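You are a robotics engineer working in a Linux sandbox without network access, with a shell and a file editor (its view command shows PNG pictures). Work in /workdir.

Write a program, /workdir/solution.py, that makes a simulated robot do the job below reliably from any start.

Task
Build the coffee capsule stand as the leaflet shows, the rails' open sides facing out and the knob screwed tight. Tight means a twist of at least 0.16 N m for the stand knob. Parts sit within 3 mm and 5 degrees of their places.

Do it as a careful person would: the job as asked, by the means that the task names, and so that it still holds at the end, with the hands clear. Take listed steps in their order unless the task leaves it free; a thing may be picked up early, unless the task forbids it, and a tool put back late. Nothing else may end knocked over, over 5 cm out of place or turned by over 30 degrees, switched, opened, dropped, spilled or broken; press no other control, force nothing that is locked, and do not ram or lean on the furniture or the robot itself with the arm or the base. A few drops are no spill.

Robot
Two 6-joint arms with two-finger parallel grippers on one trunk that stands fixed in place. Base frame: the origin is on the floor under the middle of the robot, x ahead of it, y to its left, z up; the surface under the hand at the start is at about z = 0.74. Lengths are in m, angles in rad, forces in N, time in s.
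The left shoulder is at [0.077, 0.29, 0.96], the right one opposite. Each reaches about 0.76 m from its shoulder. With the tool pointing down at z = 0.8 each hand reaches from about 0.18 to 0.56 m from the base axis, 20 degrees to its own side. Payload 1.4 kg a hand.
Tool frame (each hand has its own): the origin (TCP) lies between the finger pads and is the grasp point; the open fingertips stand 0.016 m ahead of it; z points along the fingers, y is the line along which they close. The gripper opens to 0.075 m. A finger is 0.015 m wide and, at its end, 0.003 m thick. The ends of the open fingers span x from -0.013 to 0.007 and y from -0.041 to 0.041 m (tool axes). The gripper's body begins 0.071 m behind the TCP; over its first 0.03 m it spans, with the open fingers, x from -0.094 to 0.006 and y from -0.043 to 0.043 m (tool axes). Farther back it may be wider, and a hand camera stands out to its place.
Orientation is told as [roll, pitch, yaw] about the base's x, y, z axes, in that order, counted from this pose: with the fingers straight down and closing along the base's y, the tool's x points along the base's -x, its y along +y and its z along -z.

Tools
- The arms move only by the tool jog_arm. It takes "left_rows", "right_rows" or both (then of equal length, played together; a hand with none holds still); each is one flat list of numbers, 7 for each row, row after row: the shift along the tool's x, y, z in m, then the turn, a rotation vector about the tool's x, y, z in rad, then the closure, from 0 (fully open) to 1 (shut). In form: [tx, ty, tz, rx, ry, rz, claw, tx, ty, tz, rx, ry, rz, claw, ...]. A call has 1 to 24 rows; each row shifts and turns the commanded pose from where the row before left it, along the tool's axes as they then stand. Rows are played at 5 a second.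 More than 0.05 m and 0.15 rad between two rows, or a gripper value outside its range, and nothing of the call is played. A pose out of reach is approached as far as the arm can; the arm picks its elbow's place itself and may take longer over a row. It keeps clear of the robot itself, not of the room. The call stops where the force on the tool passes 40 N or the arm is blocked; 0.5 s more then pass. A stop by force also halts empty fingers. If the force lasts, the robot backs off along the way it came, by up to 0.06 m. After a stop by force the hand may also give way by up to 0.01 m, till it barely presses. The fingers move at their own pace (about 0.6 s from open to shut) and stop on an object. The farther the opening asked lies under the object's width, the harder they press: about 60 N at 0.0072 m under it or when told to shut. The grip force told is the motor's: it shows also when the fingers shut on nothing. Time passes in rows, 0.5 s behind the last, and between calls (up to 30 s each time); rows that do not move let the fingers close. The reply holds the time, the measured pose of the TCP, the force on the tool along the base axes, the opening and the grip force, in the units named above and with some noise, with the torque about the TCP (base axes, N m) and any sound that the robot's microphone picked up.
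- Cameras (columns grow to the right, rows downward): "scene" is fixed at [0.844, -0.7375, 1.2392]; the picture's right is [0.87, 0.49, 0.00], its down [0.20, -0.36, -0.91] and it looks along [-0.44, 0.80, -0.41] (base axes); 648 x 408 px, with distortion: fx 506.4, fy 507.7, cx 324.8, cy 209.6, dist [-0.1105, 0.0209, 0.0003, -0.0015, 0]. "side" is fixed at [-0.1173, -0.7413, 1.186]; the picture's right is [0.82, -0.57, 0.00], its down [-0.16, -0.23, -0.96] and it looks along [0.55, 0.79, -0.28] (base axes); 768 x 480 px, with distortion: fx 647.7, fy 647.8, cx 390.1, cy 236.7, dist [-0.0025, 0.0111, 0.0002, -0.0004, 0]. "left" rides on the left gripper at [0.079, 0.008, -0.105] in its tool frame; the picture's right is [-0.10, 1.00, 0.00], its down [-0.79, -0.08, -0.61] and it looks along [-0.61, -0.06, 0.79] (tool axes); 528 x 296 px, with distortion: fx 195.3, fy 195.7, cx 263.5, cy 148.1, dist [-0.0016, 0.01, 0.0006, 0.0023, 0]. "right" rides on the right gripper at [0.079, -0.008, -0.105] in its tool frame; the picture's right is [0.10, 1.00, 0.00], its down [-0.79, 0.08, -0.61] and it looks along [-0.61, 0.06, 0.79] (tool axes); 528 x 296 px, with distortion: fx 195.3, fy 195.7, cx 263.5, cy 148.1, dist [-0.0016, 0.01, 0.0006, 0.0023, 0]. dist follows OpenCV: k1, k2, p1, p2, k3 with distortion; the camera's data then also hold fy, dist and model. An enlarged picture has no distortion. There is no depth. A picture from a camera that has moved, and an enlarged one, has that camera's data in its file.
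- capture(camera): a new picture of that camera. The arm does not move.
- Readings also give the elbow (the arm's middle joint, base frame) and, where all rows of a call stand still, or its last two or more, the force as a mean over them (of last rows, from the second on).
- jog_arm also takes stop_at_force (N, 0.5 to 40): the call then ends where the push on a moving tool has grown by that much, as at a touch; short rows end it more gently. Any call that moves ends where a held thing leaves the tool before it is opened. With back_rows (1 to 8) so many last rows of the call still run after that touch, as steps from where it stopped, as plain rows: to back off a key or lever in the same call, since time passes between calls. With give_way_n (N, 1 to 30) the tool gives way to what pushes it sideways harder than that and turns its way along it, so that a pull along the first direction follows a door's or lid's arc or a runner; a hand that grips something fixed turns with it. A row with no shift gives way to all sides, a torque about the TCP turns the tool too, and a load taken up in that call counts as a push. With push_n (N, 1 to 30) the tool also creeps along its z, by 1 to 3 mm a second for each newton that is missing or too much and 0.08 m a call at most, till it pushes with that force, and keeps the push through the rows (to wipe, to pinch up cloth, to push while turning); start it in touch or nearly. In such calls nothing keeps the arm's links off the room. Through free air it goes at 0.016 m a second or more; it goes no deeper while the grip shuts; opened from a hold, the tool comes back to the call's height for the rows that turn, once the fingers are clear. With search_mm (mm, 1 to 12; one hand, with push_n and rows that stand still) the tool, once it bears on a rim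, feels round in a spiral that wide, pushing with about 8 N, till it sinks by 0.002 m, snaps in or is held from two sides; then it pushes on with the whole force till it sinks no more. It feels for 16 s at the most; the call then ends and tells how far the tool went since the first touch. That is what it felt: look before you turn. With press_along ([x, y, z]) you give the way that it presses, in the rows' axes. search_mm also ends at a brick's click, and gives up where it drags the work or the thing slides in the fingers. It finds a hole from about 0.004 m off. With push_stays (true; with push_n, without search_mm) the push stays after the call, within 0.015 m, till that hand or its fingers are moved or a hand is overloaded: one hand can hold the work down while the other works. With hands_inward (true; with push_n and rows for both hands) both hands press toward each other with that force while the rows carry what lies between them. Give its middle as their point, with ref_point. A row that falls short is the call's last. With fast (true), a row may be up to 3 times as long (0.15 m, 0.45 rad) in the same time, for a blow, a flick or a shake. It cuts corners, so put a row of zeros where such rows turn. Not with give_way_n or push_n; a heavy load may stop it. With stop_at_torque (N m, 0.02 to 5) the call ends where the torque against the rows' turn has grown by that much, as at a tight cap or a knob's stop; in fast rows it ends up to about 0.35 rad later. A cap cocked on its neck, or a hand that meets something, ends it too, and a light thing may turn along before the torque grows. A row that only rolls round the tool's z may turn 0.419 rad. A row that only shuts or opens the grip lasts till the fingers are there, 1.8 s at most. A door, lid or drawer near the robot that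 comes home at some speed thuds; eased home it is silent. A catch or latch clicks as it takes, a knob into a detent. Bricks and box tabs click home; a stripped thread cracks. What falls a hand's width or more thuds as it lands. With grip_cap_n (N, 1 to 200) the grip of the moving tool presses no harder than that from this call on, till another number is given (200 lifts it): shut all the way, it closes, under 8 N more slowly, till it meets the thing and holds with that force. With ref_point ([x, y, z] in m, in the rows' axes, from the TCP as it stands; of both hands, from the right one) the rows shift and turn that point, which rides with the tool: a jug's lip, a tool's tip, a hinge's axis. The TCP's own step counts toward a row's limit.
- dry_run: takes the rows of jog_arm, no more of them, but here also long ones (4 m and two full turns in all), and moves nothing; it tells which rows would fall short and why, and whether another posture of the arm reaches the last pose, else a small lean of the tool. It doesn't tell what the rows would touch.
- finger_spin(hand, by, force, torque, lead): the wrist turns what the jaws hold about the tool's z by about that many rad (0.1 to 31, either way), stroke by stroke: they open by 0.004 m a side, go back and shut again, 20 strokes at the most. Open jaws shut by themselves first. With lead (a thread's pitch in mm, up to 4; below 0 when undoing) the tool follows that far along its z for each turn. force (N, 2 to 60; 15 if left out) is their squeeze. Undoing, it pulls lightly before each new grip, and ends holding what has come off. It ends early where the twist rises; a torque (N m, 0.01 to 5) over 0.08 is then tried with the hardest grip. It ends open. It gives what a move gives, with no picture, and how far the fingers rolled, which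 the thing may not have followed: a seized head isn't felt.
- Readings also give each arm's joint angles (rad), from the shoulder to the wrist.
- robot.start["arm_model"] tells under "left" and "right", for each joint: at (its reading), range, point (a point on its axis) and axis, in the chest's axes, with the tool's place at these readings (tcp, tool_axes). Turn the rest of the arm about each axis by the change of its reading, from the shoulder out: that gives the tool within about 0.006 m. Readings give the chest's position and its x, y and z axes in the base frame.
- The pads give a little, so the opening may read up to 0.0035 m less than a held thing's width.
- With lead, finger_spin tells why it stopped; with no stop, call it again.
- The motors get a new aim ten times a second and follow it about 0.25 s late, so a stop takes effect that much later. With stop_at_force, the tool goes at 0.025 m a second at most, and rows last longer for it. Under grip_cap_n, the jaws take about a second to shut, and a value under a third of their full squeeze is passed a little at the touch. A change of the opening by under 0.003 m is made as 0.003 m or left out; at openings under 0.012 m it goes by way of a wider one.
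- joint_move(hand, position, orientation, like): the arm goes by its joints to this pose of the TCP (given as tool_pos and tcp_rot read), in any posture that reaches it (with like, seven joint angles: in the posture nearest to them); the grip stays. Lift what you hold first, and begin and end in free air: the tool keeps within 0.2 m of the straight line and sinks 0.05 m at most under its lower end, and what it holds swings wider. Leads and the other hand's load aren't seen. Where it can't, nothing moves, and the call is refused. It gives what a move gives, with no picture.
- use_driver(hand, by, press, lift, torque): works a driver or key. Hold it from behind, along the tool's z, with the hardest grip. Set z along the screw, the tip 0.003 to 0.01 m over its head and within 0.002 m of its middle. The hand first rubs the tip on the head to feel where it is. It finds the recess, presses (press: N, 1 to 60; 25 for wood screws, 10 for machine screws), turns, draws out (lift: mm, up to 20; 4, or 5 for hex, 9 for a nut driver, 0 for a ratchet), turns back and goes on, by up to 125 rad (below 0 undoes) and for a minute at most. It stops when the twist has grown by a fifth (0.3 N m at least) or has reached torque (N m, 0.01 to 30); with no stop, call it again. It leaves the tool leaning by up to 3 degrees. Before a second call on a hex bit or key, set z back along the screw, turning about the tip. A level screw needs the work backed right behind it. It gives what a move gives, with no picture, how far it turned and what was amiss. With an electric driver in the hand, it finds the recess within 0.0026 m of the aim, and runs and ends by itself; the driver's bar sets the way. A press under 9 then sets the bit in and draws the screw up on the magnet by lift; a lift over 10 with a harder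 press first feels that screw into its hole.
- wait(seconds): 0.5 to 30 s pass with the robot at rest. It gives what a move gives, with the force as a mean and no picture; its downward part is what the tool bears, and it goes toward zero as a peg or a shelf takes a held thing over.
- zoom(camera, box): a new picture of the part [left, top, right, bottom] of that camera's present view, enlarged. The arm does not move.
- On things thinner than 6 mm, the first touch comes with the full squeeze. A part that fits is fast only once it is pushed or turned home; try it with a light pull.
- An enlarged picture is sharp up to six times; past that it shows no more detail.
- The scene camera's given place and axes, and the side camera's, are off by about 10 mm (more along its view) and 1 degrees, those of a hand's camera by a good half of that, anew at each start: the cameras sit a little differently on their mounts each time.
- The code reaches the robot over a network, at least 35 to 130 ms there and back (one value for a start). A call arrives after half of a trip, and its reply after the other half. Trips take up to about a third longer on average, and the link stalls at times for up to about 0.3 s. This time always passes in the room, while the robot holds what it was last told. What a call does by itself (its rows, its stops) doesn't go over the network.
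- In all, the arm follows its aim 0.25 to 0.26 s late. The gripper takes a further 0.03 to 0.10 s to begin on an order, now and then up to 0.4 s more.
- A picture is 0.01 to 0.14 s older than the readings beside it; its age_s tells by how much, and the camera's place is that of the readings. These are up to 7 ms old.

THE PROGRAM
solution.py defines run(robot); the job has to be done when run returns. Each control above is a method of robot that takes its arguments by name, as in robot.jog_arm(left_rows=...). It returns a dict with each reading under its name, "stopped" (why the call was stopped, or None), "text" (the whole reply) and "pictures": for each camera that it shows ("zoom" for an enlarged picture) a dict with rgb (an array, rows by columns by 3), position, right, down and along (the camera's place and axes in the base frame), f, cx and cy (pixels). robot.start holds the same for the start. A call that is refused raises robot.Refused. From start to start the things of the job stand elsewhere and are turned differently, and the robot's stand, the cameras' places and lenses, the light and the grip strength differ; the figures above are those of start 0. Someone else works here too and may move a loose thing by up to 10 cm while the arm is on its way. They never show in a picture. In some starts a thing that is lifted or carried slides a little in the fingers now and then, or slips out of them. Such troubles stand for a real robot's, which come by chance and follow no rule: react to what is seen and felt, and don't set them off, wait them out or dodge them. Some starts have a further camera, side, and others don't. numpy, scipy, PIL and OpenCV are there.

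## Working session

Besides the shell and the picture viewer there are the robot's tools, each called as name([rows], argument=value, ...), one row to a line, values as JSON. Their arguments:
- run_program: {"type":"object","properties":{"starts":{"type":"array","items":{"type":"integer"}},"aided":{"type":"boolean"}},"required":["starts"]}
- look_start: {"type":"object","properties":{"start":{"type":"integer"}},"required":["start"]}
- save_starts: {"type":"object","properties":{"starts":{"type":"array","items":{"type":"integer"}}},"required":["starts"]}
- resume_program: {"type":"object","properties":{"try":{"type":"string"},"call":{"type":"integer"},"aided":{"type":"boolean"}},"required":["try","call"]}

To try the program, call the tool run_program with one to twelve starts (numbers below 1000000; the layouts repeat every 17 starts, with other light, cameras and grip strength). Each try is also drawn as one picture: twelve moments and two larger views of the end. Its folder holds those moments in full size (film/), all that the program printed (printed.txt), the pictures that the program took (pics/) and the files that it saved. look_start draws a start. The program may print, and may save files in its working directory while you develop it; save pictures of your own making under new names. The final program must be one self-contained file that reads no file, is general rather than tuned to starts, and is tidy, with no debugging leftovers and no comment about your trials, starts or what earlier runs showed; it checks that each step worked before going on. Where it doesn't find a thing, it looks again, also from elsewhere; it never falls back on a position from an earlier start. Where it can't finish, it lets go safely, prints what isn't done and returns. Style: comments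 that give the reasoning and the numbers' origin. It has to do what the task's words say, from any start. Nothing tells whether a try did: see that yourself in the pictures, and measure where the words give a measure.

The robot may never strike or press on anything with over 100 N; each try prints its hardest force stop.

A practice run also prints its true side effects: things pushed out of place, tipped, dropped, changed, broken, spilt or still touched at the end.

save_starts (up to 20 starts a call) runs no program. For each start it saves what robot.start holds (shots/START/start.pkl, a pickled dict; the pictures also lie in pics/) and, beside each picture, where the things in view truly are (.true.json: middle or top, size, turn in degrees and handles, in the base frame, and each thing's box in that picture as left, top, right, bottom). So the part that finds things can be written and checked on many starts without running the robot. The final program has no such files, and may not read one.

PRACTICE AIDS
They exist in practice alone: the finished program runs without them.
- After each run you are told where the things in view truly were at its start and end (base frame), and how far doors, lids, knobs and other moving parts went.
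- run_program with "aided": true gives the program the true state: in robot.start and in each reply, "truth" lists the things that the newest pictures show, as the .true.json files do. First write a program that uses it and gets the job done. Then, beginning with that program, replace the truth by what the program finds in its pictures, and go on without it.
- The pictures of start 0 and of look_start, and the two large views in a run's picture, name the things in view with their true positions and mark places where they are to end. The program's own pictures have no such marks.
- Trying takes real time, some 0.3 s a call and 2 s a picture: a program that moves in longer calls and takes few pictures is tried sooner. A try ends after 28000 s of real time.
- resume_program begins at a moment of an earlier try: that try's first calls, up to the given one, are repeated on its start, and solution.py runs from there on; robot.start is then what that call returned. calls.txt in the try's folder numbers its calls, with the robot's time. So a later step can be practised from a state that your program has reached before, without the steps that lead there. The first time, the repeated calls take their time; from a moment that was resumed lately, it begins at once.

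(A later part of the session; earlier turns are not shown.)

```bash
cd /workdir/dev && cat e_bench.py
```

```text
# ---------------------------------------------------------------------------
# The bench: where everything is, and ways between it all
# ---------------------------------------------------------------------------

TABLE_Z = 0.74                  # from the task
BOARD_Z = TABLE_Z + 12 * MM
ROD_TOP = 186.3 * MM            # over the board, as are the seats
RING_SEAT, BLACK_SEAT, CREAM_SEAT = 16 * MM, 25 * MM, 150.8 * MM
KNOB_START, KNOB_SEAT = 183.5 * MM, 177.1 * MM     # where its thread catches, and where it ends
PLATE = 10.8 * MM               # a disc's thickness
RAIL_HALF = 57.5 * MM           # from a rail's middle to its shoulders
TAB = 10.1 * MM                 # the length of a rail's tab
SLOT_RADIUS = 40 * MM


def spread(across, height, tilt, yaw):
    """Standard deviations of a pose, from mm and degrees."""
    return np.array([across * MM, across * MM, height * MM, tilt * DEG, tilt * DEG, yaw * DEG])


def room_shape():
    """From the rod: the board, the table, both walls and the space that the leaflet may take."""
    s = Shape()
    s.block(oblong(-190, 130, -350, 350), -50, 0)
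    s.block(oblong(-240, 600, -700, 700), -80, -12)
    s.block(oblong(-600, 600, 580, 900), -80, 900)
    s.block(oblong(-600, 600, -900, -560), -80, 900)
    s.solid([(x, y, z) for x, z in ((185, -12), (350, 260), (600, 260), (600, -12)) for y in (-400, 400)])
    return s


def trunk_shape():
    """In the base frame: the beam that carries the arms."""
    s = Shape()
    s.block(oblong(-200, 180, -430, 430), 700, 885)
    return s


def eaves_shape():
    """From the cream disc on the stand: the space under it, which no hand gets into from above."""
    s = Shape()
    s.block(OCTAGON, (BLACK_SEAT - CREAM_SEAT) / MM, 0)
    return s


def turned(tilt, step, period=360):
    """Attitudes that are tipped by tilt about the part's y, one for each step of yaw (degrees)."""
    return [rot([0, 0, yaw * DEG]) @ rot([0, tilt * DEG, 0]) for yaw in np.arange(0, period, step)]


# Colours as ranges of warmth (red over blue) and of brightness: logarithms, the mat's taken as 0.
ORANGE, BRASS = ((0.7, -9), (9, 9)), ((0.4, -9), (9, 9))
DARK, LIGHT, STEEL = ((-9, -9), (0.4, -0.15)), ((-9, -0.15), (0.4, 9)), ((-9, -9), (0.4, 9))


class Part(Body):
    """A part of the kit; its pose is None while it is lost.

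    rests are the attitudes that it can lie in. The fingers take it at grip (mm, in its own
    frame), where it is width mm wide.
    """

    def __init__(self, name, shape, colour, rests, width=None, grip=(0, 0, 0)):
        super().__init__(name, shape)
        self.colour, self.rests, self.width, self.grip = colour, rests, width, np.array(grip) * MM
        self.bottom = shape.cloud[:, 2].min() * UP
        self.last_pose, self.seat, self.failures = None, None, 0

    def resting(self, place, R):
        """The pose in attitude R that is over place, with the lowest point at its height."""
        return frame(place - (self.shape.cloud @ R[2]).min() * UP, R)

    @property
    def outline(self):
        return apply(self.pose, self.shape.cloud)

    def lose(self):
        if self.known:
            self.last_pose = self.pose
        self.local = self.parent = self.seat = None


class Bench:
    def __init__(self, robot):
        self.left, self.right = self.arms = Arm(robot, "left"), Arm(robot, "right")
        self.busy = self.right      # the arm that moved last
        # The board's origin is the spot where the foot comes set down on it.
        self.board = Body("board", mat_shape())
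        self.holders = [Body("holder", holder_shape(), frame([x, y, 0]), self.board)
                        for y in (-0.17, -0.27) for x in (-0.08, 0.02)]
        self.room = [Body("room", room_shape(), frame(), self.board), Body("trunk", trunk_shape(), frame())]
        flat = [np.eye(3)]
        self.foot = Part("foot", foot_shape(), STEEL, flat)
        self.ring = Part("bearing", ring_shape(), BRASS,
                         flat + turned(20, 45) + turned(40, 30) + turned(90, 20, 180), 32, (0, 0, 7))
        self.knob = Part("knob", knob_shape(), DARK, flat + turned(90, 20) + turned(180, 360), 28, (0, 0, 12))
        # A disc that has fallen may lie with one edge on another part.
        propped = [R @ yaw for R in flat + [rot(13 * DEG * level(k * np.pi / 3)) for k in range(6)]
                   for yaw in turned(0, 7.5, 90)]
        self.black, self.cream = [Part(name, disc_shape(), colour, propped, 30, (0, 0, 21))
                                  for name, colour in (("black disc", DARK), ("cream disc", LIGHT))]
        self.eaves = Body("eaves", eaves_shape(), frame(), self.cream)
        # A rail that has toppled may lean on a holder or on another rail, at any angle.
        toppled = [R @ roll for tilt in (30, 50, 70, 90) for R in turned(tilt, 7.5, 180 if tilt == 90 else 360)
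                   for roll in turned(0, 30)]
        self.rails = [Part("rail", rail_shape(), ORANGE, turned(0, 15) + toppled, 52, (-2, 0, 36))
                      for _ in self.holders]
        for rail, holder in zip(self.rails, self.holders):
            rail.parent, rail.local = self.board, raised(holder.local, 12 * MM + RAIL_HALF)
        self.parts = [self.foot, self.ring, self.black, *self.rails, self.cream, self.knob]

    def other(self, arm):
        return self.right if arm is self.left else self.left

    def in_holder(self, pose):
        """Tells if a rail at that pose stands in one of the holders."""
        return tilt_of(pose) < 10 * DEG and any(norm(pose[:2, 3] - h.place[:2]) < 0.012 for h in self.holders)

    def top(self):
        """The stand's uppermost plate, which it is best told by."""
        return next((disc for disc in (self.cream, self.black) if disc.seat), self.foot)

    def things(self):
        return self.holders + [p for p in self.parts if p.known]

    def scene(self, arm):
        """All that can hide something from this arm's camera."""
        return [arm.hand, self.other(arm).hand, self.other(arm).wrist] + self.things()

    # -- looking --

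    def fingers_view(self, arm):
        box = [(x, y, z) for x, z in ((0.015, 0.02), (-0.02, -0.025)) for y in (-0.052, 0.052)]
        return arm.picture(apply(arm.pose, box))

    def find_mount(self, arm, views):
        """The camera sits some millimetres off its told place; its own fingers show by how much.

        The fit starts from many places, as an edge in the background can catch it. Tells if it worked.
        """
        fingers, fits = Body("fingers", arm.hand.shape, frame(), arm.hand), []
        for start in itertools.product((-6 * MM, 0, 6 * MM), repeat=3):
            arm.camera.local = frame(start) @ arm.told_mount
            traces = fit(views, [fingers], [], {arm.camera: (arm.told_mount, spread(5, 5, 0.1, 0.1))},
                         (20, 15, 10, 8, 5, 3, 2, 2))
            fits.append((share_met(traces), arm.camera.local))
        share, arm.camera.local = max(fits, key=lambda f: f[0])
        return share > 0.75

    def try_leans(self, view, rail, scene):
        """Its slot lets a rail tip by up to 10 degrees, and it may stay so, mostly toward the rod."""
        poses = np.array([rail.seat.pose @ frame(-RAIL_HALF * UP, rot([0, lean, 0])) @ frame(RAIL_HALF * UP)
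                          for lean in np.arange(-11, 10, 0.5) * DEG])
        rail.put(poses[Trace(view, rail, scene).support(view.edge_odds[3], poses).argmax()], rail.parent)

    def measure(self, arm, views, parts):
        """Fits the hand to the board in the first view, then all with the parts ({part: spread})."""
        step, doubt = arm.error.at(arm.read)
        expected, marks, scene = nudged(arm.read, step), [self.board, *self.holders], self.scene(arm)
        hand, loose, fits = {arm.hand: (expected, doubt)}, {}, []
        # A short reach may miss the right edges, and a long one may catch wrong ones.
        for reaches, bonus in (((8, 5, 3, 2), 0.02), ((20, 14, 8, 5, 3, 2), 0)):
            arm.hand.local = expected
            fits.append((share_met(fit(views[:1], marks, scene, hand, reaches)) + bonus, arm.pose))
        arm.hand.local = max(fits, key=lambda f: f[0])[1]
        for part in filter(parts.__contains__, self.parts):
            # To the camera, a part is as uncertain as all that lies between the two.
            doubts = [s for p, s in parts.items() if part.rides_on(p)]
            if part is not arm.load:
                doubts.append(spread(1.2, 1.2, 0.2, 0.2))
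            if part in self.rails and part.seat and not self.cream.seat:
                self.try_leans(views[-1], part, scene)
            loose[part] = part.local, parts[part]
            seek(views, part, scene, norm(np.transpose(doubts)))
        moved = [b for b in self.things() if any(b.rides_on(p) for p in parts)]
        return fit(views, marks + moved, scene, hand | loose, (4, 3, 2, 2))

    def look(self, arm):
        self.learn(arm, self.measure(arm, [arm.picture()], {}))

    def learn(self, arm, traces):
        """Only a sighting of fixed things tells anything about the arm."""
        if sum(t.hits().sum() for t in traces if t.body in (self.board, self.foot, *self.holders)) > 20:
            arm.error.learn(arm.read, arm.pose)

    # -- moving about --

    def clearance(self, arm, T, ignore=(), gap=None):
        """The least distance from the hand at T, and from what it holds, to anything else."""
        hand = arm.hand.shape if gap is None else hand_shape(gap)
        cloud = [hand.cloud, arm.wrist.shape.cloud]
        if arm.load is not None and arm.load not in ignore:
            cloud.append(apply(arm.load.local, arm.load.shape.cloud))
        cloud, least = np.vstack([apply(T, np.vstack(cloud)), arm.linkage.bulk(T)]), 0.05
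        eaves = [self.eaves] if self.cream.seat and self.cream.known else []
        for body in self.room + self.things() + eaves + [self.other(arm).hand, self.other(arm).wrist]:
            if body is not arm.load and body not in ignore:
                pose = body.pose
                near = cloud[norm(cloud - pose[:3, 3]) < body.shape.radius + 0.05]
                if len(near):
                    least = min(least, body.shape.distance(apply(inv(pose), near)).min())
        return least

    def route(self, arm, goal, widening):
        """Waypoints to goal that are in reach and keep 15 mm off things, or None.

        Near both ends the room that there is will do; from there it has to grow at the rate widening.
        """
        start = arm.pose
        ends = [(T[:3, 3], self.clearance(arm, T) - 1.5 * MM) for T in (start, goal)]
        least_slack = min(0.008, arm.slack(start) - 0.002, arm.slack(goal) - 0.002)

        def allowed(T):
            margin = min([0.015] + [room + widening * max(0, norm(T[:3, 3] - p) - 0.04) for p, room in ends])
            return arm.slack(T) > least_slack and self.clearance(arm, T) > margin

        def backed_off(T, rise, back, lean):
            heading = heading_of(T)
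            return nudged(T, np.r_[rise * UP - back * level(arm.toward(T[:3, 3])),
                                   -lean * level(heading + np.pi / 2)])

        # The shortest way through a small set of poses over and behind both ends; a leg is
        # checked only when the search comes to use it.
        nodes = [start, goal, self.parking(arm)]
        between = nudged(start, offset(start, goal) / 2)
        anchors = start, between, goal, frame(start[:3, 3], goal[:3, :3]), frame(goal[:3, 3], start[:3, :3])
        for T, rise, back, lean in itertools.product(anchors, (0, 0.04, 0.09, 0.15, 0.22),
                                                     (-0.06, 0, 0.06, 0.14), (0, 0.3)):
            if rise or back:
                nodes.append(backed_off(T, rise, back, lean))
        places = np.array([T[:3, 3] for T in nodes])
        to_goal = norm(places - places[1])
        queue, done = [(0.0, 0.0, [0])], set()
        while queue:
            _, length, way = heapq.heappop(queue)
            i = way[-1]
            if i in done:
                continue
            if i > 1 and not allowed(nodes[i]):
                done.add(i)
            elif i == 0 or all(allowed(T) for T in steps(nodes[way[-2]], nodes[i], 0.012, 0.08)):
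                if i == 1:
                    return [nodes[k] for k in way[1:]]
                done.add(i)
                for k in set(range(len(nodes))) - done:
                    longer = length + norm(places[k] - places[i]) + 0.02
                    heapq.heappush(queue, (longer + to_goal[k], longer, way + [k]))
        return None

    def go(self, arm, goal):
        # A narrow lane, such as that between the stand and the trunk, is taken slowly.
        for widening, speed in ((0.2, 0.18), (0.02, 0.05)):
            way = self.route(arm, goal, widening)
            if way:
                return arm.move(*way, speed=speed)
        raise Trouble(f"no clear way for the {arm.side} arm")

    def travel(self, arm, goal):
        self.park(self.other(arm))
        self.busy = arm
        self.go(arm, goal)

    def parking(self, arm):
        """Out of the other arm's way, and off the wall on its own side."""
        y = np.clip(self.board.place[1] + arm.sign * 0.4, -0.42, 0.42)
        return frame([0.3, y, 1.0], attitude(0, 15 * DEG))

    def park(self, arm):
        if norm(offset(arm.pose, self.parking(arm))[:3]) > 0.02:
            self.go(arm, self.parking(arm))
```

```bash
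cd /workdir/dev && cat f_find.py
```

```text
# ---------------------------------------------------------------------------
# Finding the board and the parts
# ---------------------------------------------------------------------------

def grid(xs, ys, z=0.0):
    return np.array([(x, y, z) for x in xs for y in ys])


CELL = 0.06         # within such a square a part looks about the same everywhere
WITHIN_CELL = grid(*[np.arange(-CELL / 2, CELL / 2, 2.5 * MM)] * 2)
CELLS = grid(np.arange(-0.22, 0.15, CELL), np.arange(-0.48, 0.49, CELL))    # the table about the board
ON_PLATE = grid(*[(-CELL / 2, CELL / 2)] * 2, PLATE)
UPRIGHT_BONUS = 0.06    # a tipped pose has to fit this much better than an upright one


class Finder(Bench):
    def mat_rim(self, arm, view):
        """Pixels on the outline of the mat's green."""
        logs = np.log(cv2.GaussianBlur(view.rgb.astype(np.float32), (0, 0), 1) + 4)
        red, green, blue = np.moveaxis(logs, 2, 0)
        # Ratios of the colours hardly change with the light. The greener half of what lies
        # amid the expected board is taken as the mat's own colour in this camera.
        hue = np.dstack([green - red, green - blue, 0.12 * green])
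        points = self.board.place + grid(np.linspace(-0.13, 0.07, 12), np.linspace(-0.2, 0.2, 20))
        pixels = view.project(points)
        pixels = pixels[view.inside(pixels) & ~view.hidden(points, [arm.hand])]
        pixels = pixels[np.argsort(sample(hue, pixels)[:, 0])[len(pixels) // 2:]]
        arm.mat_colour = np.median(sample(view.rgb, pixels), axis=0)
        mat = np.uint8(norm(hue - np.median(sample(hue, pixels), axis=0)) < 0.11)
        mat = cv2.morphologyEx(mat, cv2.MORPH_OPEN, np.ones((3, 3)))
        # Things on the mat bite into its outline; its own edges lie on the convex hull.
        rim = [np.zeros((0, 2))]
        for contour in cv2.findContours(mat, cv2.RETR_EXTERNAL, cv2.CHAIN_APPROX_NONE)[0]:
            if cv2.contourArea(contour) > 400:
                sides, pixels = ConvexHull(contour[:, 0]).equations, contour[::3, 0]
                rim.append(pixels[(pixels @ sides[:, :2].T + sides[:, 2]).max(1) > -2])
        rim = np.vstack(rim)
        return rim[view.inside(rim, 8) & (sample(view.uncovered([arm.hand]), rim) > 0)]

    def first_fix(self, arm, view, doubt):
        """Places the hand against the board, which may be off by doubt (m). Tells if it worked."""
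        rays, read = view.rays(self.mat_rim(arm, view)), arm.read
        limits = np.array([doubt, doubt, 0.01, 0.1, 0.1, 0.1])

        def misses(step, scale):
            camera = nudged(read, step) @ arm.camera.local
            ways = rays @ camera[:3, :3].T
            on_board = camera[:3, 3] + ways * (BOARD_Z - camera[2, 3]) / np.minimum(ways[:, 2:], -0.05)
            beyond = ((on_board - self.board.place)[:, [0, 0, 1, 1]] - np.multiply(MAT, MM)) * [-1, 1, -1, 1]
            miss = (beyond.max(1) + 2 * MM) / scale     # the rim's pixels lie just inside the mat
            return np.r_[miss / np.hypot(1, miss), step / limits]

        fixes = []
        for start in doubt * grid((-0.4, 0, 0.4), (-0.7, 0, 0.7)):
            step = np.r_[start, 0, 0, 0]
            for scale in (0.04, 0.015, 0.005):
                result = least_squares(misses, step, args=(scale,), x_scale=[0.01] * 3 + [0.05] * 3)
                step = result.x
            fixes.append(result)
        arm.hand.local = nudged(read, min(fixes, key=lambda r: r.cost).x)
        traces = fit([view], [self.board, *self.holders, *self.rails], self.scene(arm),
                     {arm.hand: (read, limits)}, (6, 4, 3, 3, 2, 2))
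        return share_met(traces, self.board) > 0.6 and share_met(traces) > 0.6

    def find_board(self):
        """From over the table's near edge each camera takes in the whole board.

        The left arm's readings settle where the board is; all else is measured against the board.
        """
        self.board.local = frame([0.46, 0, BOARD_Z])     # amid the arms' reach, till it is seen
        for arm in self.arms:
            arm.move(frame([0.28, arm.sign * 0.26, 1.01], attitude(0, 5 * DEG)))
        for arm, doubt in zip(self.arms, (0.12, 0.02)):
            views = [self.fingers_view(arm)]
            for x, y in ((0.26, 0.1), (0.23, 0.04), (0.3, 0.15), (0.27, 0.22), (0.33, 0.05)):
                arm.move(frame([x, arm.sign * y, 1.0], FINGERS_DOWN))
                views.append(self.fingers_view(arm))
                if self.find_mount(arm, views[-2:]) and self.first_fix(arm, arm.picture(), doubt):
                    break
            else:
                raise Trouble(f"the {arm.side} camera does not find the work board")
            if arm is self.left:
                back = frame(arm.read[:3, 3] - arm.hand.place)
                back[2, 3] = 0
                self.board.local, arm.hand.local = back @ self.board.local, back @ arm.pose
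            arm.error.learn(arm.read, arm.pose)
            # Two more sightings with the wrist turned tell the joints' errors apart.
            for x, y, heading, lean in ((0.3, 0.17, 20, 10), (0.34, 0.28, 45, 20)):
                arm.move(frame([x, arm.sign * y, 1.0], attitude(-arm.sign * heading * DEG, lean * DEG)))
                self.look(arm)

    def ground(self, places):
        x, y, _ = (places - self.board.place).T / MM
        return np.where((MAT[0] - 6 < x) & (x < MAT[1] + 6) & (abs(y) < MAT[3] + 6), BOARD_Z, TABLE_Z)

    def tinted(self, arm, view, part, points):
        """Which of the points show the part's colour."""
        logs = np.log((sample(view.rgb, view.project(points)) + 8.0) / (arm.mat_colour + 8))
        colours, (low, high) = np.c_[logs[:, 0] - logs[:, 2], logs[:, 1]], part.colour
        return ((colours > low) & (colours < high)).all(1) & view.inside(view.project(points))

    def twins(self, part):
        return [p for p in self.things() if p is not part and p.name == part.name]

    def plausible(self, arm, view, part, pose):
        """What shows of a part at that pose has its colour, and no like part is known to be there."""
        points = apply(pose, part.shape.cloud[::3])
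        points += 0.15 * (points.mean(0) - points)
        points = points[~view.hidden(points, [b for b in self.scene(arm) if b is not part])]
        return (self.tinted(arm, view, part, points).sum() > 0.5 * len(points)
                and all(norm(p.place - pose[:3, 3]) > 0.02 for p in self.twins(part)))

    def hunches(self, arm, view, part, lift):
        """The likeliest spots for the part, the best first, each as a list of poses."""
        maps = view.edge_maps([arm.hand, self.other(arm).hand, self.other(arm).wrist],
                              [Trace(view, b, self.scene(arm), 2) for b in (self.board, *self.things())])
        floors = [(self.board.place + CELLS + lift * UP, view.uncovered(self.things()))]
        if self.foot.known:
            floors.append((self.top().place + ON_PLATE, view.uncovered(self.twins(part))))

        @functools.cache
        def cells_at(height):
            """The cells that show the part's colour at this height, apart from known things."""
            return [cell for cells, free in floors
                    for cell, points in zip(cells, cells[:, None] + height * UP + WITHIN_CELL)
                    if self.tinted(arm, view, part, points) @ sample(free, view.project(points)) >= 10]

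        scored = []
        for R in part.rests:
            rest = part.resting(0, R)
            for middle in cells_at(round(rest[2, 3], 2)):
                ghost = Body(part.name, part.shape, frame(middle) @ rest)
                poses = np.tile(ghost.pose, (len(WITHIN_CELL), 1, 1))
                poses[:, :3, 3] += WITHIN_CELL + np.outer(self.ground(middle + WITHIN_CELL) - BOARD_Z, UP)
                support = Trace(view, ghost, [ghost], 3).support(maps, poses) + UPRIGHT_BONUS * (R[2, 2] > 0.99)
                scored.append((support.max(), poses[support.argmax()].copy()))
        spots = []
        for support, pose in sorted(scored, key=lambda s: -s[0])[:300]:
            if support > 0.25 and self.plausible(arm, view, part, pose):
                sight_line = unit(pose[:3, 3] - view.camera.place)
                same = [s for s in spots if norm(np.cross(s[0][:3, 3] - pose[:3, 3], sight_line)) < 0.025]
                same[0].append(pose) if same else spots.append([pose])
        return [poses[:16] for poses in spots[:4]]

    def is_tumbled(self, part, pose):
        """The part is tipped, or it is a rail that stands neither in a holder nor in a slot."""
        if part not in self.rails or tilt_of(pose) > 5 * DEG:
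            return tilt_of(pose) > 5 * DEG
        return not (self.in_holder(pose) or abs(pose[2, 3] - BOARD_Z - BLACK_SEAT - PLATE - RAIL_HALF) < 3 * MM)

    def tell_ends(self, view, others):
        """The knob's outline suits it either way round; its hole, a dark spot 6.5 mm wide, does not.

        Turns the knob's pose over if need be. Tells if the view shows an end well enough.
        """
        knob = self.knob
        poses = [knob.pose, knob.pose @ raised(END_FOR_END, 17.9 * MM)]
        facing = unit(knob.place - view.camera.place) @ knob.pose[:3, 2]
        hole_near, hole_far = poses if facing > 0 else poses[::-1]
        rings = [apply(hole_near, np.c_[polygon(radius * MM), np.zeros(20)]) for radius in (2, 5)]
        if abs(facing) < 0.35 or view.hidden(rings[1], others).any():
            return False
        within, around = (sample(view.tones, view.project(ring)).mean(1) for ring in rings)
        # The hole is darker all round, by 30 tones or so; a reflection in the cap only on one side.
        knob.put(hole_near if np.percentile(around - within, 25) > 10 else hole_far)
        return True

    def confirm(self, arm, part, poses, views):
        """Tries the poses on an enlarged picture and keeps the best, if its edges are well met.

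        A rail's many parallel edges suit several poses in one picture, so a tumbled rail also has
        to suit two whole views. Till there are two that show it, its pose only serves as a hint.
        """
        close = arm.picture(np.vstack([apply(pose, part.shape.cloud) for pose in poses[:3]]))
        scene, best, most, sure = [part, *self.scene(arm)], None, 0.8, False
        for pose in poses:
            part.put(pose)
            tumbled = self.is_tumbled(part, pose)
            doubt, used, needed = spread(4, 5, 12, 12) if tumbled else spread(4, 2, 1.5, 8), [close], 1
            if tumbled and part in self.rails:
                doubt, used, needed = spread(3, 3, 5, 5), [close, *views], 3
                seek(views, part, scene, 1.6 * doubt)
            for _ in range(2):
                seek(used, part, scene, doubt)
                traces = fit(used, [part], scene, {part: (pose, doubt)}, (5, 3, 2, 2))
            shown = [t for t in traces if t.view.shows(part.outline, scene[1:])]
            merit = min((share_met([t]) for t in shown), default=0) + UPRIGHT_BONUS * (not tumbled)
            if (merit > most and shown[0].view is close and shown[0].variety() > 0.08
                    and self.plausible(arm, close, part, part.pose)):
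                best, most, sure = part.pose, merit, len(shown) == needed
        part.local = best
        if not sure or (part is self.knob and not self.tell_ends(close, scene[1:])):
            part.lose()
            return False
        # Distance is what a picture tells worst: what nearly touches the ground lies on it.
        sight_line, hover = part.place - arm.camera.place, (part.outline[:, 2] - self.ground(part.outline)).min()
        if abs(hover) < 5 * MM:
            part.put(frame(-hover * sight_line / sight_line[2]) @ best)
        return True

    def viewpoints(self, points):
        """(arm, pose, how well it shows each point) for poses high over the board."""
        for arm, x, y, turn, lean in itertools.product(self.arms, (0.25, 0.33, 0.41), np.arange(-0.3, 0.31, 0.1),
                                                       (-50, 0, 50), (3, 15)):
            place = np.array([x, np.clip(self.board.place[1] + y, -0.4, 0.4), 0.99])
            T = frame(place, attitude(arm.toward(place) + turn * DEG, lean * DEG))
            if arm.sign * y > -0.15 and arm.slack(T) > 0.012:
                view = View(arm.lens, Body("camera", None, T @ arm.camera.local))
                scene = [Body("hand", arm.hand.shape, T, skin=8 * MM), *self.things()]
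                seen = view.inside(view.project(points), 25) & ~view.hidden(points, scene)
                yield arm, T, seen * np.minimum(1, 0.4 / norm(points - view.camera.place)) ** 3

    def search(self, part, arm, expected=(), height=0.0):
        """Looks from one place after another, each time for most of what is not yet seen.

        Tells if the part was found.
        """
        points = self.board.place + CELLS + 0.015 * UP
        unseen = np.where(self.ground(points) == BOARD_Z, 1.0, 0.2)
        options, views = None, []
        # Later rounds allow for a part that has come to lie on a loose disc or on a holder.
        for lift in [height] * 5 + [PLATE, height] * 5:
            view = arm.picture()
            views = [*views[-1:], view]
            for pose in expected:
                if view.inside(view.project(pose[:3, 3]), 10) and self.confirm(arm, part, [pose], views):
                    return True
            if any(self.confirm(arm, part, poses, views) for poses in self.hunches(arm, view, part, lift)):
                return True
            if part.last_pose is not None:
                unseen += 10 * np.exp(-(norm(points[:, :2] - part.last_pose[:2, 3]) / 0.1) ** 2)
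                part.last_pose = None
            view.freeze(arm.hand)
            options = [(a, T, seen) for a, T, seen in options or self.viewpoints(points)
                       if norm((T @ a.camera.local)[:3, 3] - view.camera.place) > 0.08]
            if not options:
                break
            arm, T, seen = max(options, key=lambda option: option[2] @ unseen)
            unseen *= 1 - 0.85 * seen
            arm.grip(WIDE_OPEN)
            self.travel(arm, T)
            self.look(arm)
        return False
```

```bash
cd /workdir/dev && cat g_hands.py
```

```text
# ---------------------------------------------------------------------------
# Taking parts, carrying them and putting them down
# ---------------------------------------------------------------------------

FIRM_GRIP, RAIL_GRIP = 45, 30       # N; the rails' walls are thin
SWIVEL_GRIP = 8                     # N; lets a rail pivot between the pads, but not slide
TAKE_GAP, LEAVE_GAP = 16, 8         # mm by which the open jaws are wider than the part
SHOVE_GAP = 4                       # mm
BEST_LEAN = 35 * DEG                # gives reach, and lets the rod pass far between the fingers
WORKING_LEANS = np.array([10, 20, 25, 30, 35, 40, 45, 50]) * DEG    # the camera sees the part's foot
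GROUND_LEANS = np.array([-30, -20, 0, 20, 35, 44]) * DEG    # neither gripper nor camera meets the mat
HANDY = np.array([-0.11, 0, 0])     # on the board: in front of the stand, where both arms reach well
# Between flat pads a part can slide along them, and pivot about the line of the jaws.
IN_HAND = np.array([2.5 * MM, 0.7 * MM, 2.5 * MM, 1.5 * DEG, 6 * DEG, 1.5 * DEG])


def hold_on(part, heading, lean):
    """The tool's pose in the part's frame."""
    R = attitude(heading, lean)
    return frame(part.grip - R @ PAD, R)


def top_end_held(in_hand):
    """A rail's pose in the hand, with the end that is nearer to the pads counted as its top."""
    return in_hand @ END_FOR_END if apply(inv(in_hand), PAD)[2] < 0 else in_hand


def firmly_held(rail):
    """The pads are wholly on its sides, or it would pivot at a touch; and its tab is in view."""
    x, _, z = apply(inv(rail.local), PAD) / MM
    return -7 < x < 4 and z < 51 and 0 < lean_of(inv(rail.local)) < 58 * DEG


def flattened(part, pose):
    """Where a part comes to lie, on its side, that is let go at pose with one end on the board."""
    x, z = np.copysign(1, pose[2, 0]) * UP, level(bearing_of(pose[:3, 2]))
    return part.resting(np.r_[pose[:2, 3], BOARD_Z], np.c_[x, np.cross(z, x), z])


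def drawn_back(T, up, back):
    return frame(up * UP - back * level(heading_of(T))) @ T


def swung(T, angle):
    """T leaning farther by angle, about the line through the pads."""
    return T @ frame(PAD, rot([0, -angle, 0])) @ frame(-PAD)


class Hands(Finder):
    # -- planning --

    def strain(self, arm, T):
        """How awkward a pose is: near the end of reach, or with the wrist turned or bent far."""
        slack = arm.slack(T)
        if slack < 0.012:
            return np.inf
        return (0.01 / slack + wrap(heading_of(T) - arm.toward(T[:3, 3])) ** 2 / 4
                + (lean_of(T) - BEST_LEAN) ** 2 + 4 * T[2, 1] ** 2)

    def room_at(self, arm, part, T, gap, ignore=()):
        """The hand's clearance at T from all but the part and the other arm, which will make way."""
        return self.clearance(arm, T, [part, self.room[0], self.other(arm).hand, self.other(arm).wrist, *ignore], gap)

    def over_ground(self, arm, T, gap):
        room = self.room[0]
        cloud = np.vstack([hand_shape(gap).cloud, arm.wrist.shape.cloud])
        return room.shape.distance(apply(inv(room.pose) @ T, cloud)).min()

    def picks(self, part, holds, arms=None, pose=None):
        """(cost, arm, hold) for those of the (cost, hold) that can be had, the cheapest first."""
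        picks, gap, pose = [], part.width + TAKE_GAP, part.pose if pose is None else pose
        leeway = (5 if part in self.rails else 3) * MM
        for arm, (cost, hold) in itertools.product(arms or self.arms, holds):
            T = pose @ hold
            cost += self.strain(arm, raised(T, 0.04)) if T[2, 2] < -0.5 else np.inf
            if cost < np.inf:
                # The grip may go a little higher, to keep twice the arm's jitter off the board.
                lack = max(0, 2 * MM - self.over_ground(arm, T, gap))
                T = raised(T, lack)
                room = self.room_at(arm, part, T, gap) if lack < leeway and arm.slack(T) > 0.008 else 0
                if room > 2 * MM:
                    picks.append((cost + 3 * MM / room, arm, inv(pose) @ T))
        return sorted(picks, key=lambda pick: pick[0])

    def working_holds(self, part):
        """(cost, hold). A rail is better held deep, so that it may slide a little."""
        if part in self.rails:
            return [(cost, raised(hold_on(part, heading, lean), -deeper))
                    for heading in (0, np.pi) for lean in WORKING_LEANS for cost, deeper in ((0.6, 0), (0, 14 * MM))]
        return [(0, hold_on(part, heading, lean)) for heading in np.arange(0, 360, 15) * DEG for lean in WORKING_LEANS]

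    def can_leave_rail(self, arm, T):
        """The arm has the reach to take the fingers off over the rail's top, or backward."""
        return max(arm.slack(drawn_back(T, *way)) for way in ((0.07, 0), (0.01, 0.03))) > 0.008

    def plan(self, part, goals, rise, onward=lambda goal: []):
        """(arm, hold, goal) to take the part to rise over one of the goals, or None.

        onward gives the further poses of the part that the same hold has to reach from a goal.
        """
        best, least, gap = None, np.inf, part.width + LEAVE_GAP
        for cost, arm, hold in self.picks(part, self.working_holds(part)):
            for goal in goals if cost < least else ():
                end, later = raised(goal.pose @ hold, 4 * MM), [T @ hold for T in onward(goal)]
                total = cost + sum(self.strain(arm, T) for T in [raised(goal.pose, rise) @ hold, *later[-1:]])
                room = min(self.room_at(arm, part, end, gap), self.over_ground(arm, end, gap)) if total < least else 0
                if room > 3 * MM and total + 3 * MM / room < least:
                    turning = [p for p in self.parts if p.rides_on(self.foot)]
                    if (all(self.room_at(arm, part, T, gap, turning) > 6 * MM for T in later)
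                            and (part not in self.rails or self.can_leave_rail(arm, [end, *later][-1]))):
                        best, least = (arm, hold, goal), total + 3 * MM / room
        return best

    def rail_holds(self, rail, headings, leans):
        """(cost, hold) at several places along the rail: the nearer to an end, the cheaper."""
        return [(-slide / 50, end @ raised(hold_on(rail, heading * DEG, lean * DEG), slide * MM))
                for end, slide, heading, lean in itertools.product((frame(), END_FOR_END), (12, 0, -14, -28),
                                                                   headings, leans)]

    def swivel_picks(self, rail, pose=None):
        """Picks after which the rail can be stood on its tab, the camera clearing the mat.

        The right arm alone reaches the holders.
        """
        holds = [(cost + 3 * abs(lean_of(inv(top_end_held(inv(hold)))) - BEST_LEAN), hold)
                 for cost, hold in self.rail_holds(rail, [0], range(-55, 90, 10)) if self.can_swivel(inv(hold))]
        return self.picks(rail, holds, [self.right], pose)

    def can_swivel(self, in_hand):
        hold = inv(top_end_held(in_hand))
        lowest = apply(hold, self.right.wrist.shape.cloud)[:, 2].min() + RAIL_HALF + TAB
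        return hold[1, 1] > 0 and -65 * DEG < lean_of(hold) < 92 * DEG and lowest > 8 * MM

    def round_picks(self, part, leans, pose=None):
        """Picks from all round: the cheaper, the nearer to upright the part can be set down."""
        holds = [(3 * np.min(wrap(lean * DEG - GROUND_LEANS) ** 2), hold_on(part, heading * DEG, lean * DEG))
                 for heading in range(0, 360, 15) for lean in leans]
        return self.picks(part, holds, pose=pose)

    def makeshift_picks(self, part):
        leans = range(-175, 180, 10)
        if part in self.rails:
            return self.swivel_picks(part) or self.picks(part, self.rail_holds(part, [0, 180], leans))
        return self.round_picks(part, leans)

    def elbow_room(self, part, places):
        """How far, seen from above, each of the places is from all other things."""
        obstacles = np.vstack([apply(b.pose, b.shape.cloud) for b in self.things() if b is not part])
        return KDTree(obstacles[:, :2]).query(places[..., :2])[0]

    def landing(self, arm, leans, swings=(0,), suits=lambda pose: True):
        """A pose at which the load rests on a free patch of the mat, near the front if possible.

        The hand has the first of the leans that serves, and room to swing by each of swings.
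        """
        part, spots = arm.load, grid(np.arange(-0.15, 0.07, 0.03), np.arange(-0.27, 0.28, 0.03))
        room = self.elbow_room(part, self.board.place + spots)
        costs = 2 * norm(spots - HANDY) + 0.08 / (room + 0.001)
        for lean in leans:
            options = []
            for k, turn in itertools.product(np.flatnonzero(room > 0.035), np.arange(-105, 106, 15) * DEG):
                place = self.board.place + spots[k]
                pose = part.resting(place, attitude(arm.toward(place) + turn, lean) @ part.local[:3, :3])
                options.append((costs[k] + self.strain(arm, pose @ inv(part.local)), pose))
            for cost, pose in sorted(options, key=lambda option: option[0]):
                hands = [swung(pose @ inv(part.local), swing) for swing in swings]
                if (cost < np.inf and (self.ground(apply(pose, 1.2 * part.shape.cloud)) == BOARD_Z).all()
                        and all(min(arm.slack(T), arm.slack(raised(T, 0.03))) > 0.012 for T in hands)
                        and self.room_at(arm, None, pose @ inv(part.local), None) > 0.012
                        and all(self.room_at(arm, part, T, part.width + LEAVE_GAP) > 0.012 for T in hands)
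                        and suits(pose)):
                    return pose
        raise Trouble(f"there is no room to put the {part.name} down")

    # -- doing --

    def sight(self, arm, part, doubt=IN_HAND, closer=None, others=None, least=0.65):
        """Measures the part anew; other parts ({part: spread}) may have shifted as well.

        The enlarged picture shows the part, or else the points given as closer. At least
        that share of its edges has to be met. A poor fit is taken as the start of a new one,
        since it may have brought other edges into view.
        """
        parts = {**(others or {}), part: doubt}
        bodies = [arm.hand, *parts]
        views = [arm.picture(), arm.picture(part.outline if closer is None else closer)]
        best, traces = [b.local for b in bodies], None
        for _ in range(3):
            tried = self.measure(arm, views, parts)
            if share_met(tried, part) > least:
                best, traces, least = [b.local for b in bodies], tried, share_met(tried, part) + 0.05
            if least > 0.9:
                break
        for body, local in zip(bodies, best):
            body.local = local
        if traces is None:
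            raise Trouble(f"the {part.name} is not where it should be")
        self.learn(arm, traces)
        return traces

    def close_on(self, arm, part, force):
        arm.grip(0, force)
        part.put(part.pose, arm.hand)
        part.seat, arm.load = None, part
        self.check_grip(arm)

    def check_grip(self, arm):
        if not arm.holding:
            raise Trouble(f"the {arm.load.name} is not in the fingers")

    def approach(self, arm, T):
        """Between tall neighbours the hand goes down in stages, and finds its bearings at each."""
        stages = [T]
        while self.room_at(arm, None, stages[0], None) < 0.012 and arm.slack(raised(stages[0], 0.04)) > 0.012:
            stages.insert(0, raised(stages[0], 0.04))
        self.travel(arm, stages[0])
        for here, there in itertools.pairwise(stages):
            self.look(arm)
            arm.settle(here, across=2 * MM, height=5 * MM)
            arm.shift(offset(here, there), rest=1)

    def grasp(self, arm, part, hold):
        """The part is looked at twice on the way in, as someone may have moved it meanwhile."""
        arm.grip(part.width + TAKE_GAP)
        self.approach(arm, raised(part.pose @ hold, 0.04))
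        tilt = 0.7 if tilt_of(part.pose) < 3 * DEG else 5
        self.sight(arm, part, spread(3, 1, tilt, 4))
        arm.move(raised(part.pose @ hold, 0.02), raised(part.pose @ hold, 7 * MM), speed=0.06)
        self.sight(arm, part, spread(2, 1, tilt, 2))
        arm.settle(part.pose @ hold, across=1 * MM, height=0.8 * MM)
        self.close_on(arm, part, RAIL_GRIP if part in self.rails else FIRM_GRIP)

    def on_rod(self, part):
        """This near the axis and under the rod's top, a part can only have the rod in its hole."""
        x, y, z = part.place - self.foot.place
        return part not in self.rails and np.hypot(x, y) < 0.012 and z < ROD_TOP

    def lift(self, arm):
        """Straight up, out of a holder or a slot, or off the rod."""
        over_rod = BOARD_Z + ROD_TOP + 0.015 - arm.load.place[2]
        self.rise(arm, over_rod if self.on_rod(arm.load) else min(0.025, over_rod))
        self.check_grip(arm)
        if self.on_rod(arm.load):
            raise Trouble(f"the {arm.load.name} does not come off the rod")

    def carry(self, arm, goal):
        self.lift(arm)
        self.sight(arm, arm.load)
        self.travel(arm, goal @ inv(arm.load.local))
        self.check_grip(arm)

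    def lower(self, arm, goal, sag, stride=5 * MM):
        """Takes the load down to goal, or till it bears with about 3 N. Returns the height left.

        sag is the aim's lead in free air. The trim against friction is bounded, or it would
        wind up against the rod and drag the foot.
        """
        trim, bound = np.zeros(6), spread(2, 0, 0.5, 0.5)
        for _ in range(40):
            miss = offset(arm.pose, goal @ inv(arm.load.local))
            if miss[2] > -1 * MM or arm.lead[2] < min(sag[2], 5 * MM) - 11 * MM:
                break
            step = miss + sag + trim - arm.lead
            step[2] = -np.clip(-miss[2], 3 * MM, stride)
            trim = np.clip(trim + 0.4 * miss, -bound, bound)
            arm.shift(step)
            self.check_grip(arm)
        return arm.load.place[2] - goal[2, 3]

    def looseness(self):
        """How the stand may have shifted: the foot can slide, the discs can turn and rock."""
        discs = {disc: spread(0.1, 0.1, 0.7, 3) for disc in (self.black, self.cream) if disc.seat}
        return {self.foot: spread(0.7, 0.01, 0.01, 0.01)} | discs

    def sight_over(self, arm):
        """Measures the load together with the stand below it."""
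        outline = arm.load.outline
        traces = self.sight(arm, arm.load, closer=np.vstack([outline, outline - 0.03 * UP]), others=self.looseness())
        stand = [t for t in traces if t.body.rides_on(self.foot)]
        if sum(len(t.points) for t in stand) > 60 and share_met(stand) < 0.4:
            raise Trouble("the stand is not where it was")

    def line_up(self, arm, goal, depth):
        """Brings the load to 3 mm over the first touch. If it has shifted in the fingers it may be
        touching already, so it is lifted clear and looked at afresh.
        """
        part, steady = arm.load, 0
        for _ in range(6):
            before = apply(part.local, part.bottom)
            self.sight_over(arm)
            bottom = apply(part.local, part.bottom)
            if goal.parent is self.black and not firmly_held(part):
                raise Trouble("the rail has slid too far in the fingers")
            if norm(bottom - before) > 4 * MM:
                steady = 0
                self.rise(arm, goal.place[2] + depth + 0.012 - part.place[2])
                arm.move(raised(goal.pose, depth + 0.012) @ inv(part.local), speed=0.05)
            else:
                steady += 1
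                arm.settle(raised(goal.pose, depth + 6 * MM / steady) @ inv(part.local), bottom)
                if steady == 2:
                    return
        raise Trouble(f"the {part.name} keeps shifting in the fingers")

    def insert(self, arm, goal, depth):
        """Lines the load up over goal, which lies depth under the first touch, and lowers it in.

        Returns the sag, as lower takes it.
        """
        part = arm.load
        for _ in range(3):
            self.line_up(arm, goal, depth)
            sag = arm.lead
            # The fits leave 0.4 to 0.5 mm, less than the arm's jitter: a part that stands on
            # an edge is stirred under a light push till it drops in.
            for radius in (4.5 * MM, 6 * MM, None):
                if self.lower(arm, raised(goal.pose, -4 * MM), sag) < 5.5 * MM:
                    # The hand would get as far down if the load gave way in the fingers.
                    self.sight_over(arm)
                    miss = apply(part.pose, part.bottom) - apply(goal.pose, part.bottom)
                    if max(norm(miss[:2]), miss[2]) < 4 * MM:
                        return sag
                    break
                if radius:
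                    touch = raised(goal.pose, part.place[2] - goal.place[2]) @ inv(part.local)
                    arm.wriggle(nudged(arm.reading_for(touch), sag), radius)
            self.rise(arm, goal.place[2] + depth + 0.015 - part.place[2])
        raise Trouble(f"the {part.name} does not go in")

    def let_go(self, arm, gap=LEAVE_GAP):
        part = arm.load
        arm.relax()
        part.put(part.pose)
        arm.load = None
        arm.grip(part.width + gap)

    def rise(self, arm, height=0.04):
        """Back up the way that the hand came down, as far as the arm allows."""
        ways = [T for T in steps(arm.pose, raised(arm.pose, height), 0.005, 1) if arm.slack(T) > 0.003]
        if ways and height > 0:
            arm.move(ways[-1], speed=0.05)

    def withdraw(self, arm):
        """Takes the empty fingers clear, straight up and back: a step to the side could topple a rail."""
        start, options = arm.pose, []
        for up in itertools.takewhile(lambda up: arm.slack(raised(start, up)) > 0.003, np.arange(0.01, 0.075, 0.015)):
            way = list(itertools.takewhile(lambda T: arm.slack(T) > 0.003,
                                           (drawn_back(start, up, back) for back in np.arange(0, 0.035, 0.01))))
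            rooms = [self.clearance(arm, T) for T in way]
            # 15 mm of room is enough; of the ways that give it, the plain 4 cm rise is the best.
            options += [(abs(up - 0.04) + 0.02 * k - 30 * min(room, 0.015), way[0], way[k])
                        for k, room in enumerate(rooms) if min(rooms[:k + 1]) > rooms[0] - 1 * MM]
        if options:
            arm.move(*min(options, key=lambda option: option[0])[1:], speed=0.05)

    def swivel(self, arm):
        """Gives a rail that was picked up lying the usual hold.

        Its tab is pressed on the mat, which keeps it upright while the hand swings round it.
        """
        rail = arm.load
        lean = lean_of(inv(rail.local))
        stand = self.landing(arm, [lean], np.linspace(0, BEST_LEAN - lean, 5))
        self.travel(arm, raised(stand, 0.02) @ inv(rail.local))
        for _ in range(8):
            self.sight(arm, rail, 1.5 * IN_HAND)
            swing = np.clip(BEST_LEAN - lean_of(inv(rail.local)), -30 * DEG, 30 * DEG)
            if abs(swing) < 6 * DEG:
                return
            arm.settle(raised(stand, 6 * MM) @ inv(rail.local), across=3 * MM, height=2 * MM)
            self.lower(arm, raised(stand, -0.012), arm.lead)
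            pose, T = rail.pose, arm.pose
            arm.grip(0, SWIVEL_GRIP)
            arm.move(*[arm.linkage.pressing(swung(T, angle), 4.5) for angle in np.linspace(0, swing, 8)], rest=2)
            rail.put(pose, arm.hand)
            arm.grip(0, RAIL_GRIP)
            arm.move(raised(arm.pose, 0.012))
        raise Trouble("the rail does not pivot in the fingers")

    def into_holder(self, arm):
        rail = arm.load
        others = [p for p in self.parts if p.known and p is not rail]
        slots = [Body("slot", None, frame((12 * MM + RAIL_HALF) * UP), holder) for holder in self.holders
                 if all(norm((p.outline - holder.place)[:, :2]).min() > 0.035 for p in others)]
        for slot in sorted(slots, key=lambda s: self.strain(arm, s.pose @ inv(rail.local))):
            T = slot.pose @ inv(rail.local)
            if (min(arm.slack(T), arm.slack(raised(T, 0.03))) > 0.01
                    and self.room_at(arm, rail, T, rail.width + TAKE_GAP) > 4 * MM):
                self.travel(arm, raised(T, 0.03))
                return self.insert(arm, slot, TAB)
        raise Trouble("no free holder can be reached")

    def lay_down(self, arm):
        """As nearly upright as the hold allows, but a rail flat; and so that the next hold can right it."""
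        def suits(pose):
            if part in self.rails:
                return self.swivel_picks(part, flattened(part, pose))
            return tilt_of(pose) < 40 * DEG or self.round_picks(part, range(-55, 70, 10), flattened(part, pose))

        part = arm.load
        lean = lean_of(inv(part.local))
        if part in self.rails:
            lean = wrap(lean - np.pi / 2, np.pi)
        leans = sorted([np.clip(lean, *GROUND_LEANS[[0, -1]]), *GROUND_LEANS], key=lambda x: abs(wrap(x - lean)))
        rest = self.landing(arm, leans, suits=suits)
        self.travel(arm, raised(rest, 0.025) @ inv(part.local))
        self.look(arm)
        self.lower(arm, raised(rest, -2 * MM), arm.lead)

    def put_aside(self, arm):
        """Leaves the load where it is easy to take again: a rail in a holder, if it can be."""
        part = arm.load
        self.lift(arm)
        with contextlib.suppress(Trouble):
            self.sight(arm, part)
        if part in self.rails and arm is self.right and self.can_swivel(part.local):
            part.local = top_end_held(part.local)
            if not 15 * DEG < lean_of(inv(part.local)) < 50 * DEG:
                self.swivel(arm)
            self.into_holder(arm)
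        else:
            self.lay_down(arm)
        self.let_go(arm)
        self.withdraw(arm)

    def shoving_stances(self, part):
        """(arm, pose) with the nearly shut fingers where the part now lies.

        Right beside the stand the hand has room only if it is rolled away from it.
        """
        middle = part.outline.mean(0)
        for arm, turn, lean, roll in itertools.product(self.arms, range(-90, 91, 30), GROUND_LEANS[2:], (-30, 0, 30)):
            heading = arm.toward(middle) + turn * DEG
            R = rot(roll * DEG * level(heading)) @ attitude(heading, lean)
            T = frame(middle - R @ PAD, R)
            T = raised(T, max(0, 3 * MM - self.over_ground(arm, T, SHOVE_GAP)))
            if (apply(T, PAD)[2] < part.outline[:, 2].max() + 2 * MM and self.strain(arm, T) < np.inf
                    and self.room_at(arm, part, T, SHOVE_GAP) > 2 * MM):
                yield arm, T

    def plan_shove(self, part):
        """(arm, poses) to push the part 5 cm toward free room."""
        outline, stances, options = part.outline, list(self.shoving_stances(part)), []
        for way in map(level, np.arange(0, 360, 15) * DEG):
            there = self.elbow_room(part, outline + np.array([0.02, 0.05])[:, None, None] * way)
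            cost = 10 * np.exp(-there / 0.01).mean() + 30 * norm(outline.mean(0) + 0.05 * way - self.board.place - HANDY)
            if part in self.rails:
                cost -= 5 * abs(way @ part.pose[:3, 0])     # on its narrow side, it is pushed over
            options += [(cost + 0.3 * self.strain(arm, T), arm, T, way) for arm, T in stances]
        for _, arm, T, way in sorted(options, key=lambda option: option[0]):
            behind = itertools.takewhile(lambda T: self.room_at(arm, part, T, SHOVE_GAP) > 2 * MM,
                                         (frame(-back * way) @ T for back in np.arange(0.02, 0.1, 0.005)))
            start = next((T for T in behind if self.room_at(arm, None, T, SHOVE_GAP) > 5 * MM), None)
            if start is not None and self.strain(arm, raised(start, 0.03)) < np.inf:
                poses = [frame(ahead * way) @ start for ahead in np.linspace(0, 0.056, 5)]
                if all(arm.slack(T) > 0.012 and self.room_at(arm, part, T, SHOVE_GAP) > 2 * MM for T in poses[::-1]):
                    return arm, poses
        raise Trouble(f"the {part.name} can't be taken where it lies")

    def shove(self, part):
        """For a part that no hold fits: it is wedged in, on its narrow side, or turned awkwardly."""
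        arm, poses = self.plan_shove(part)
        arm.grip(SHOVE_GAP)
        self.approach(arm, raised(poses[0], 0.03))
        self.sight(arm, part, spread(3, 1, 5, 4))
        for T in poses:
            arm.shift(offset(arm.pose, T))
            arm.shift(offset(arm.pose, T)[2] * UP)
        arm.relax()
        self.rise(arm)
        part.lose()
```

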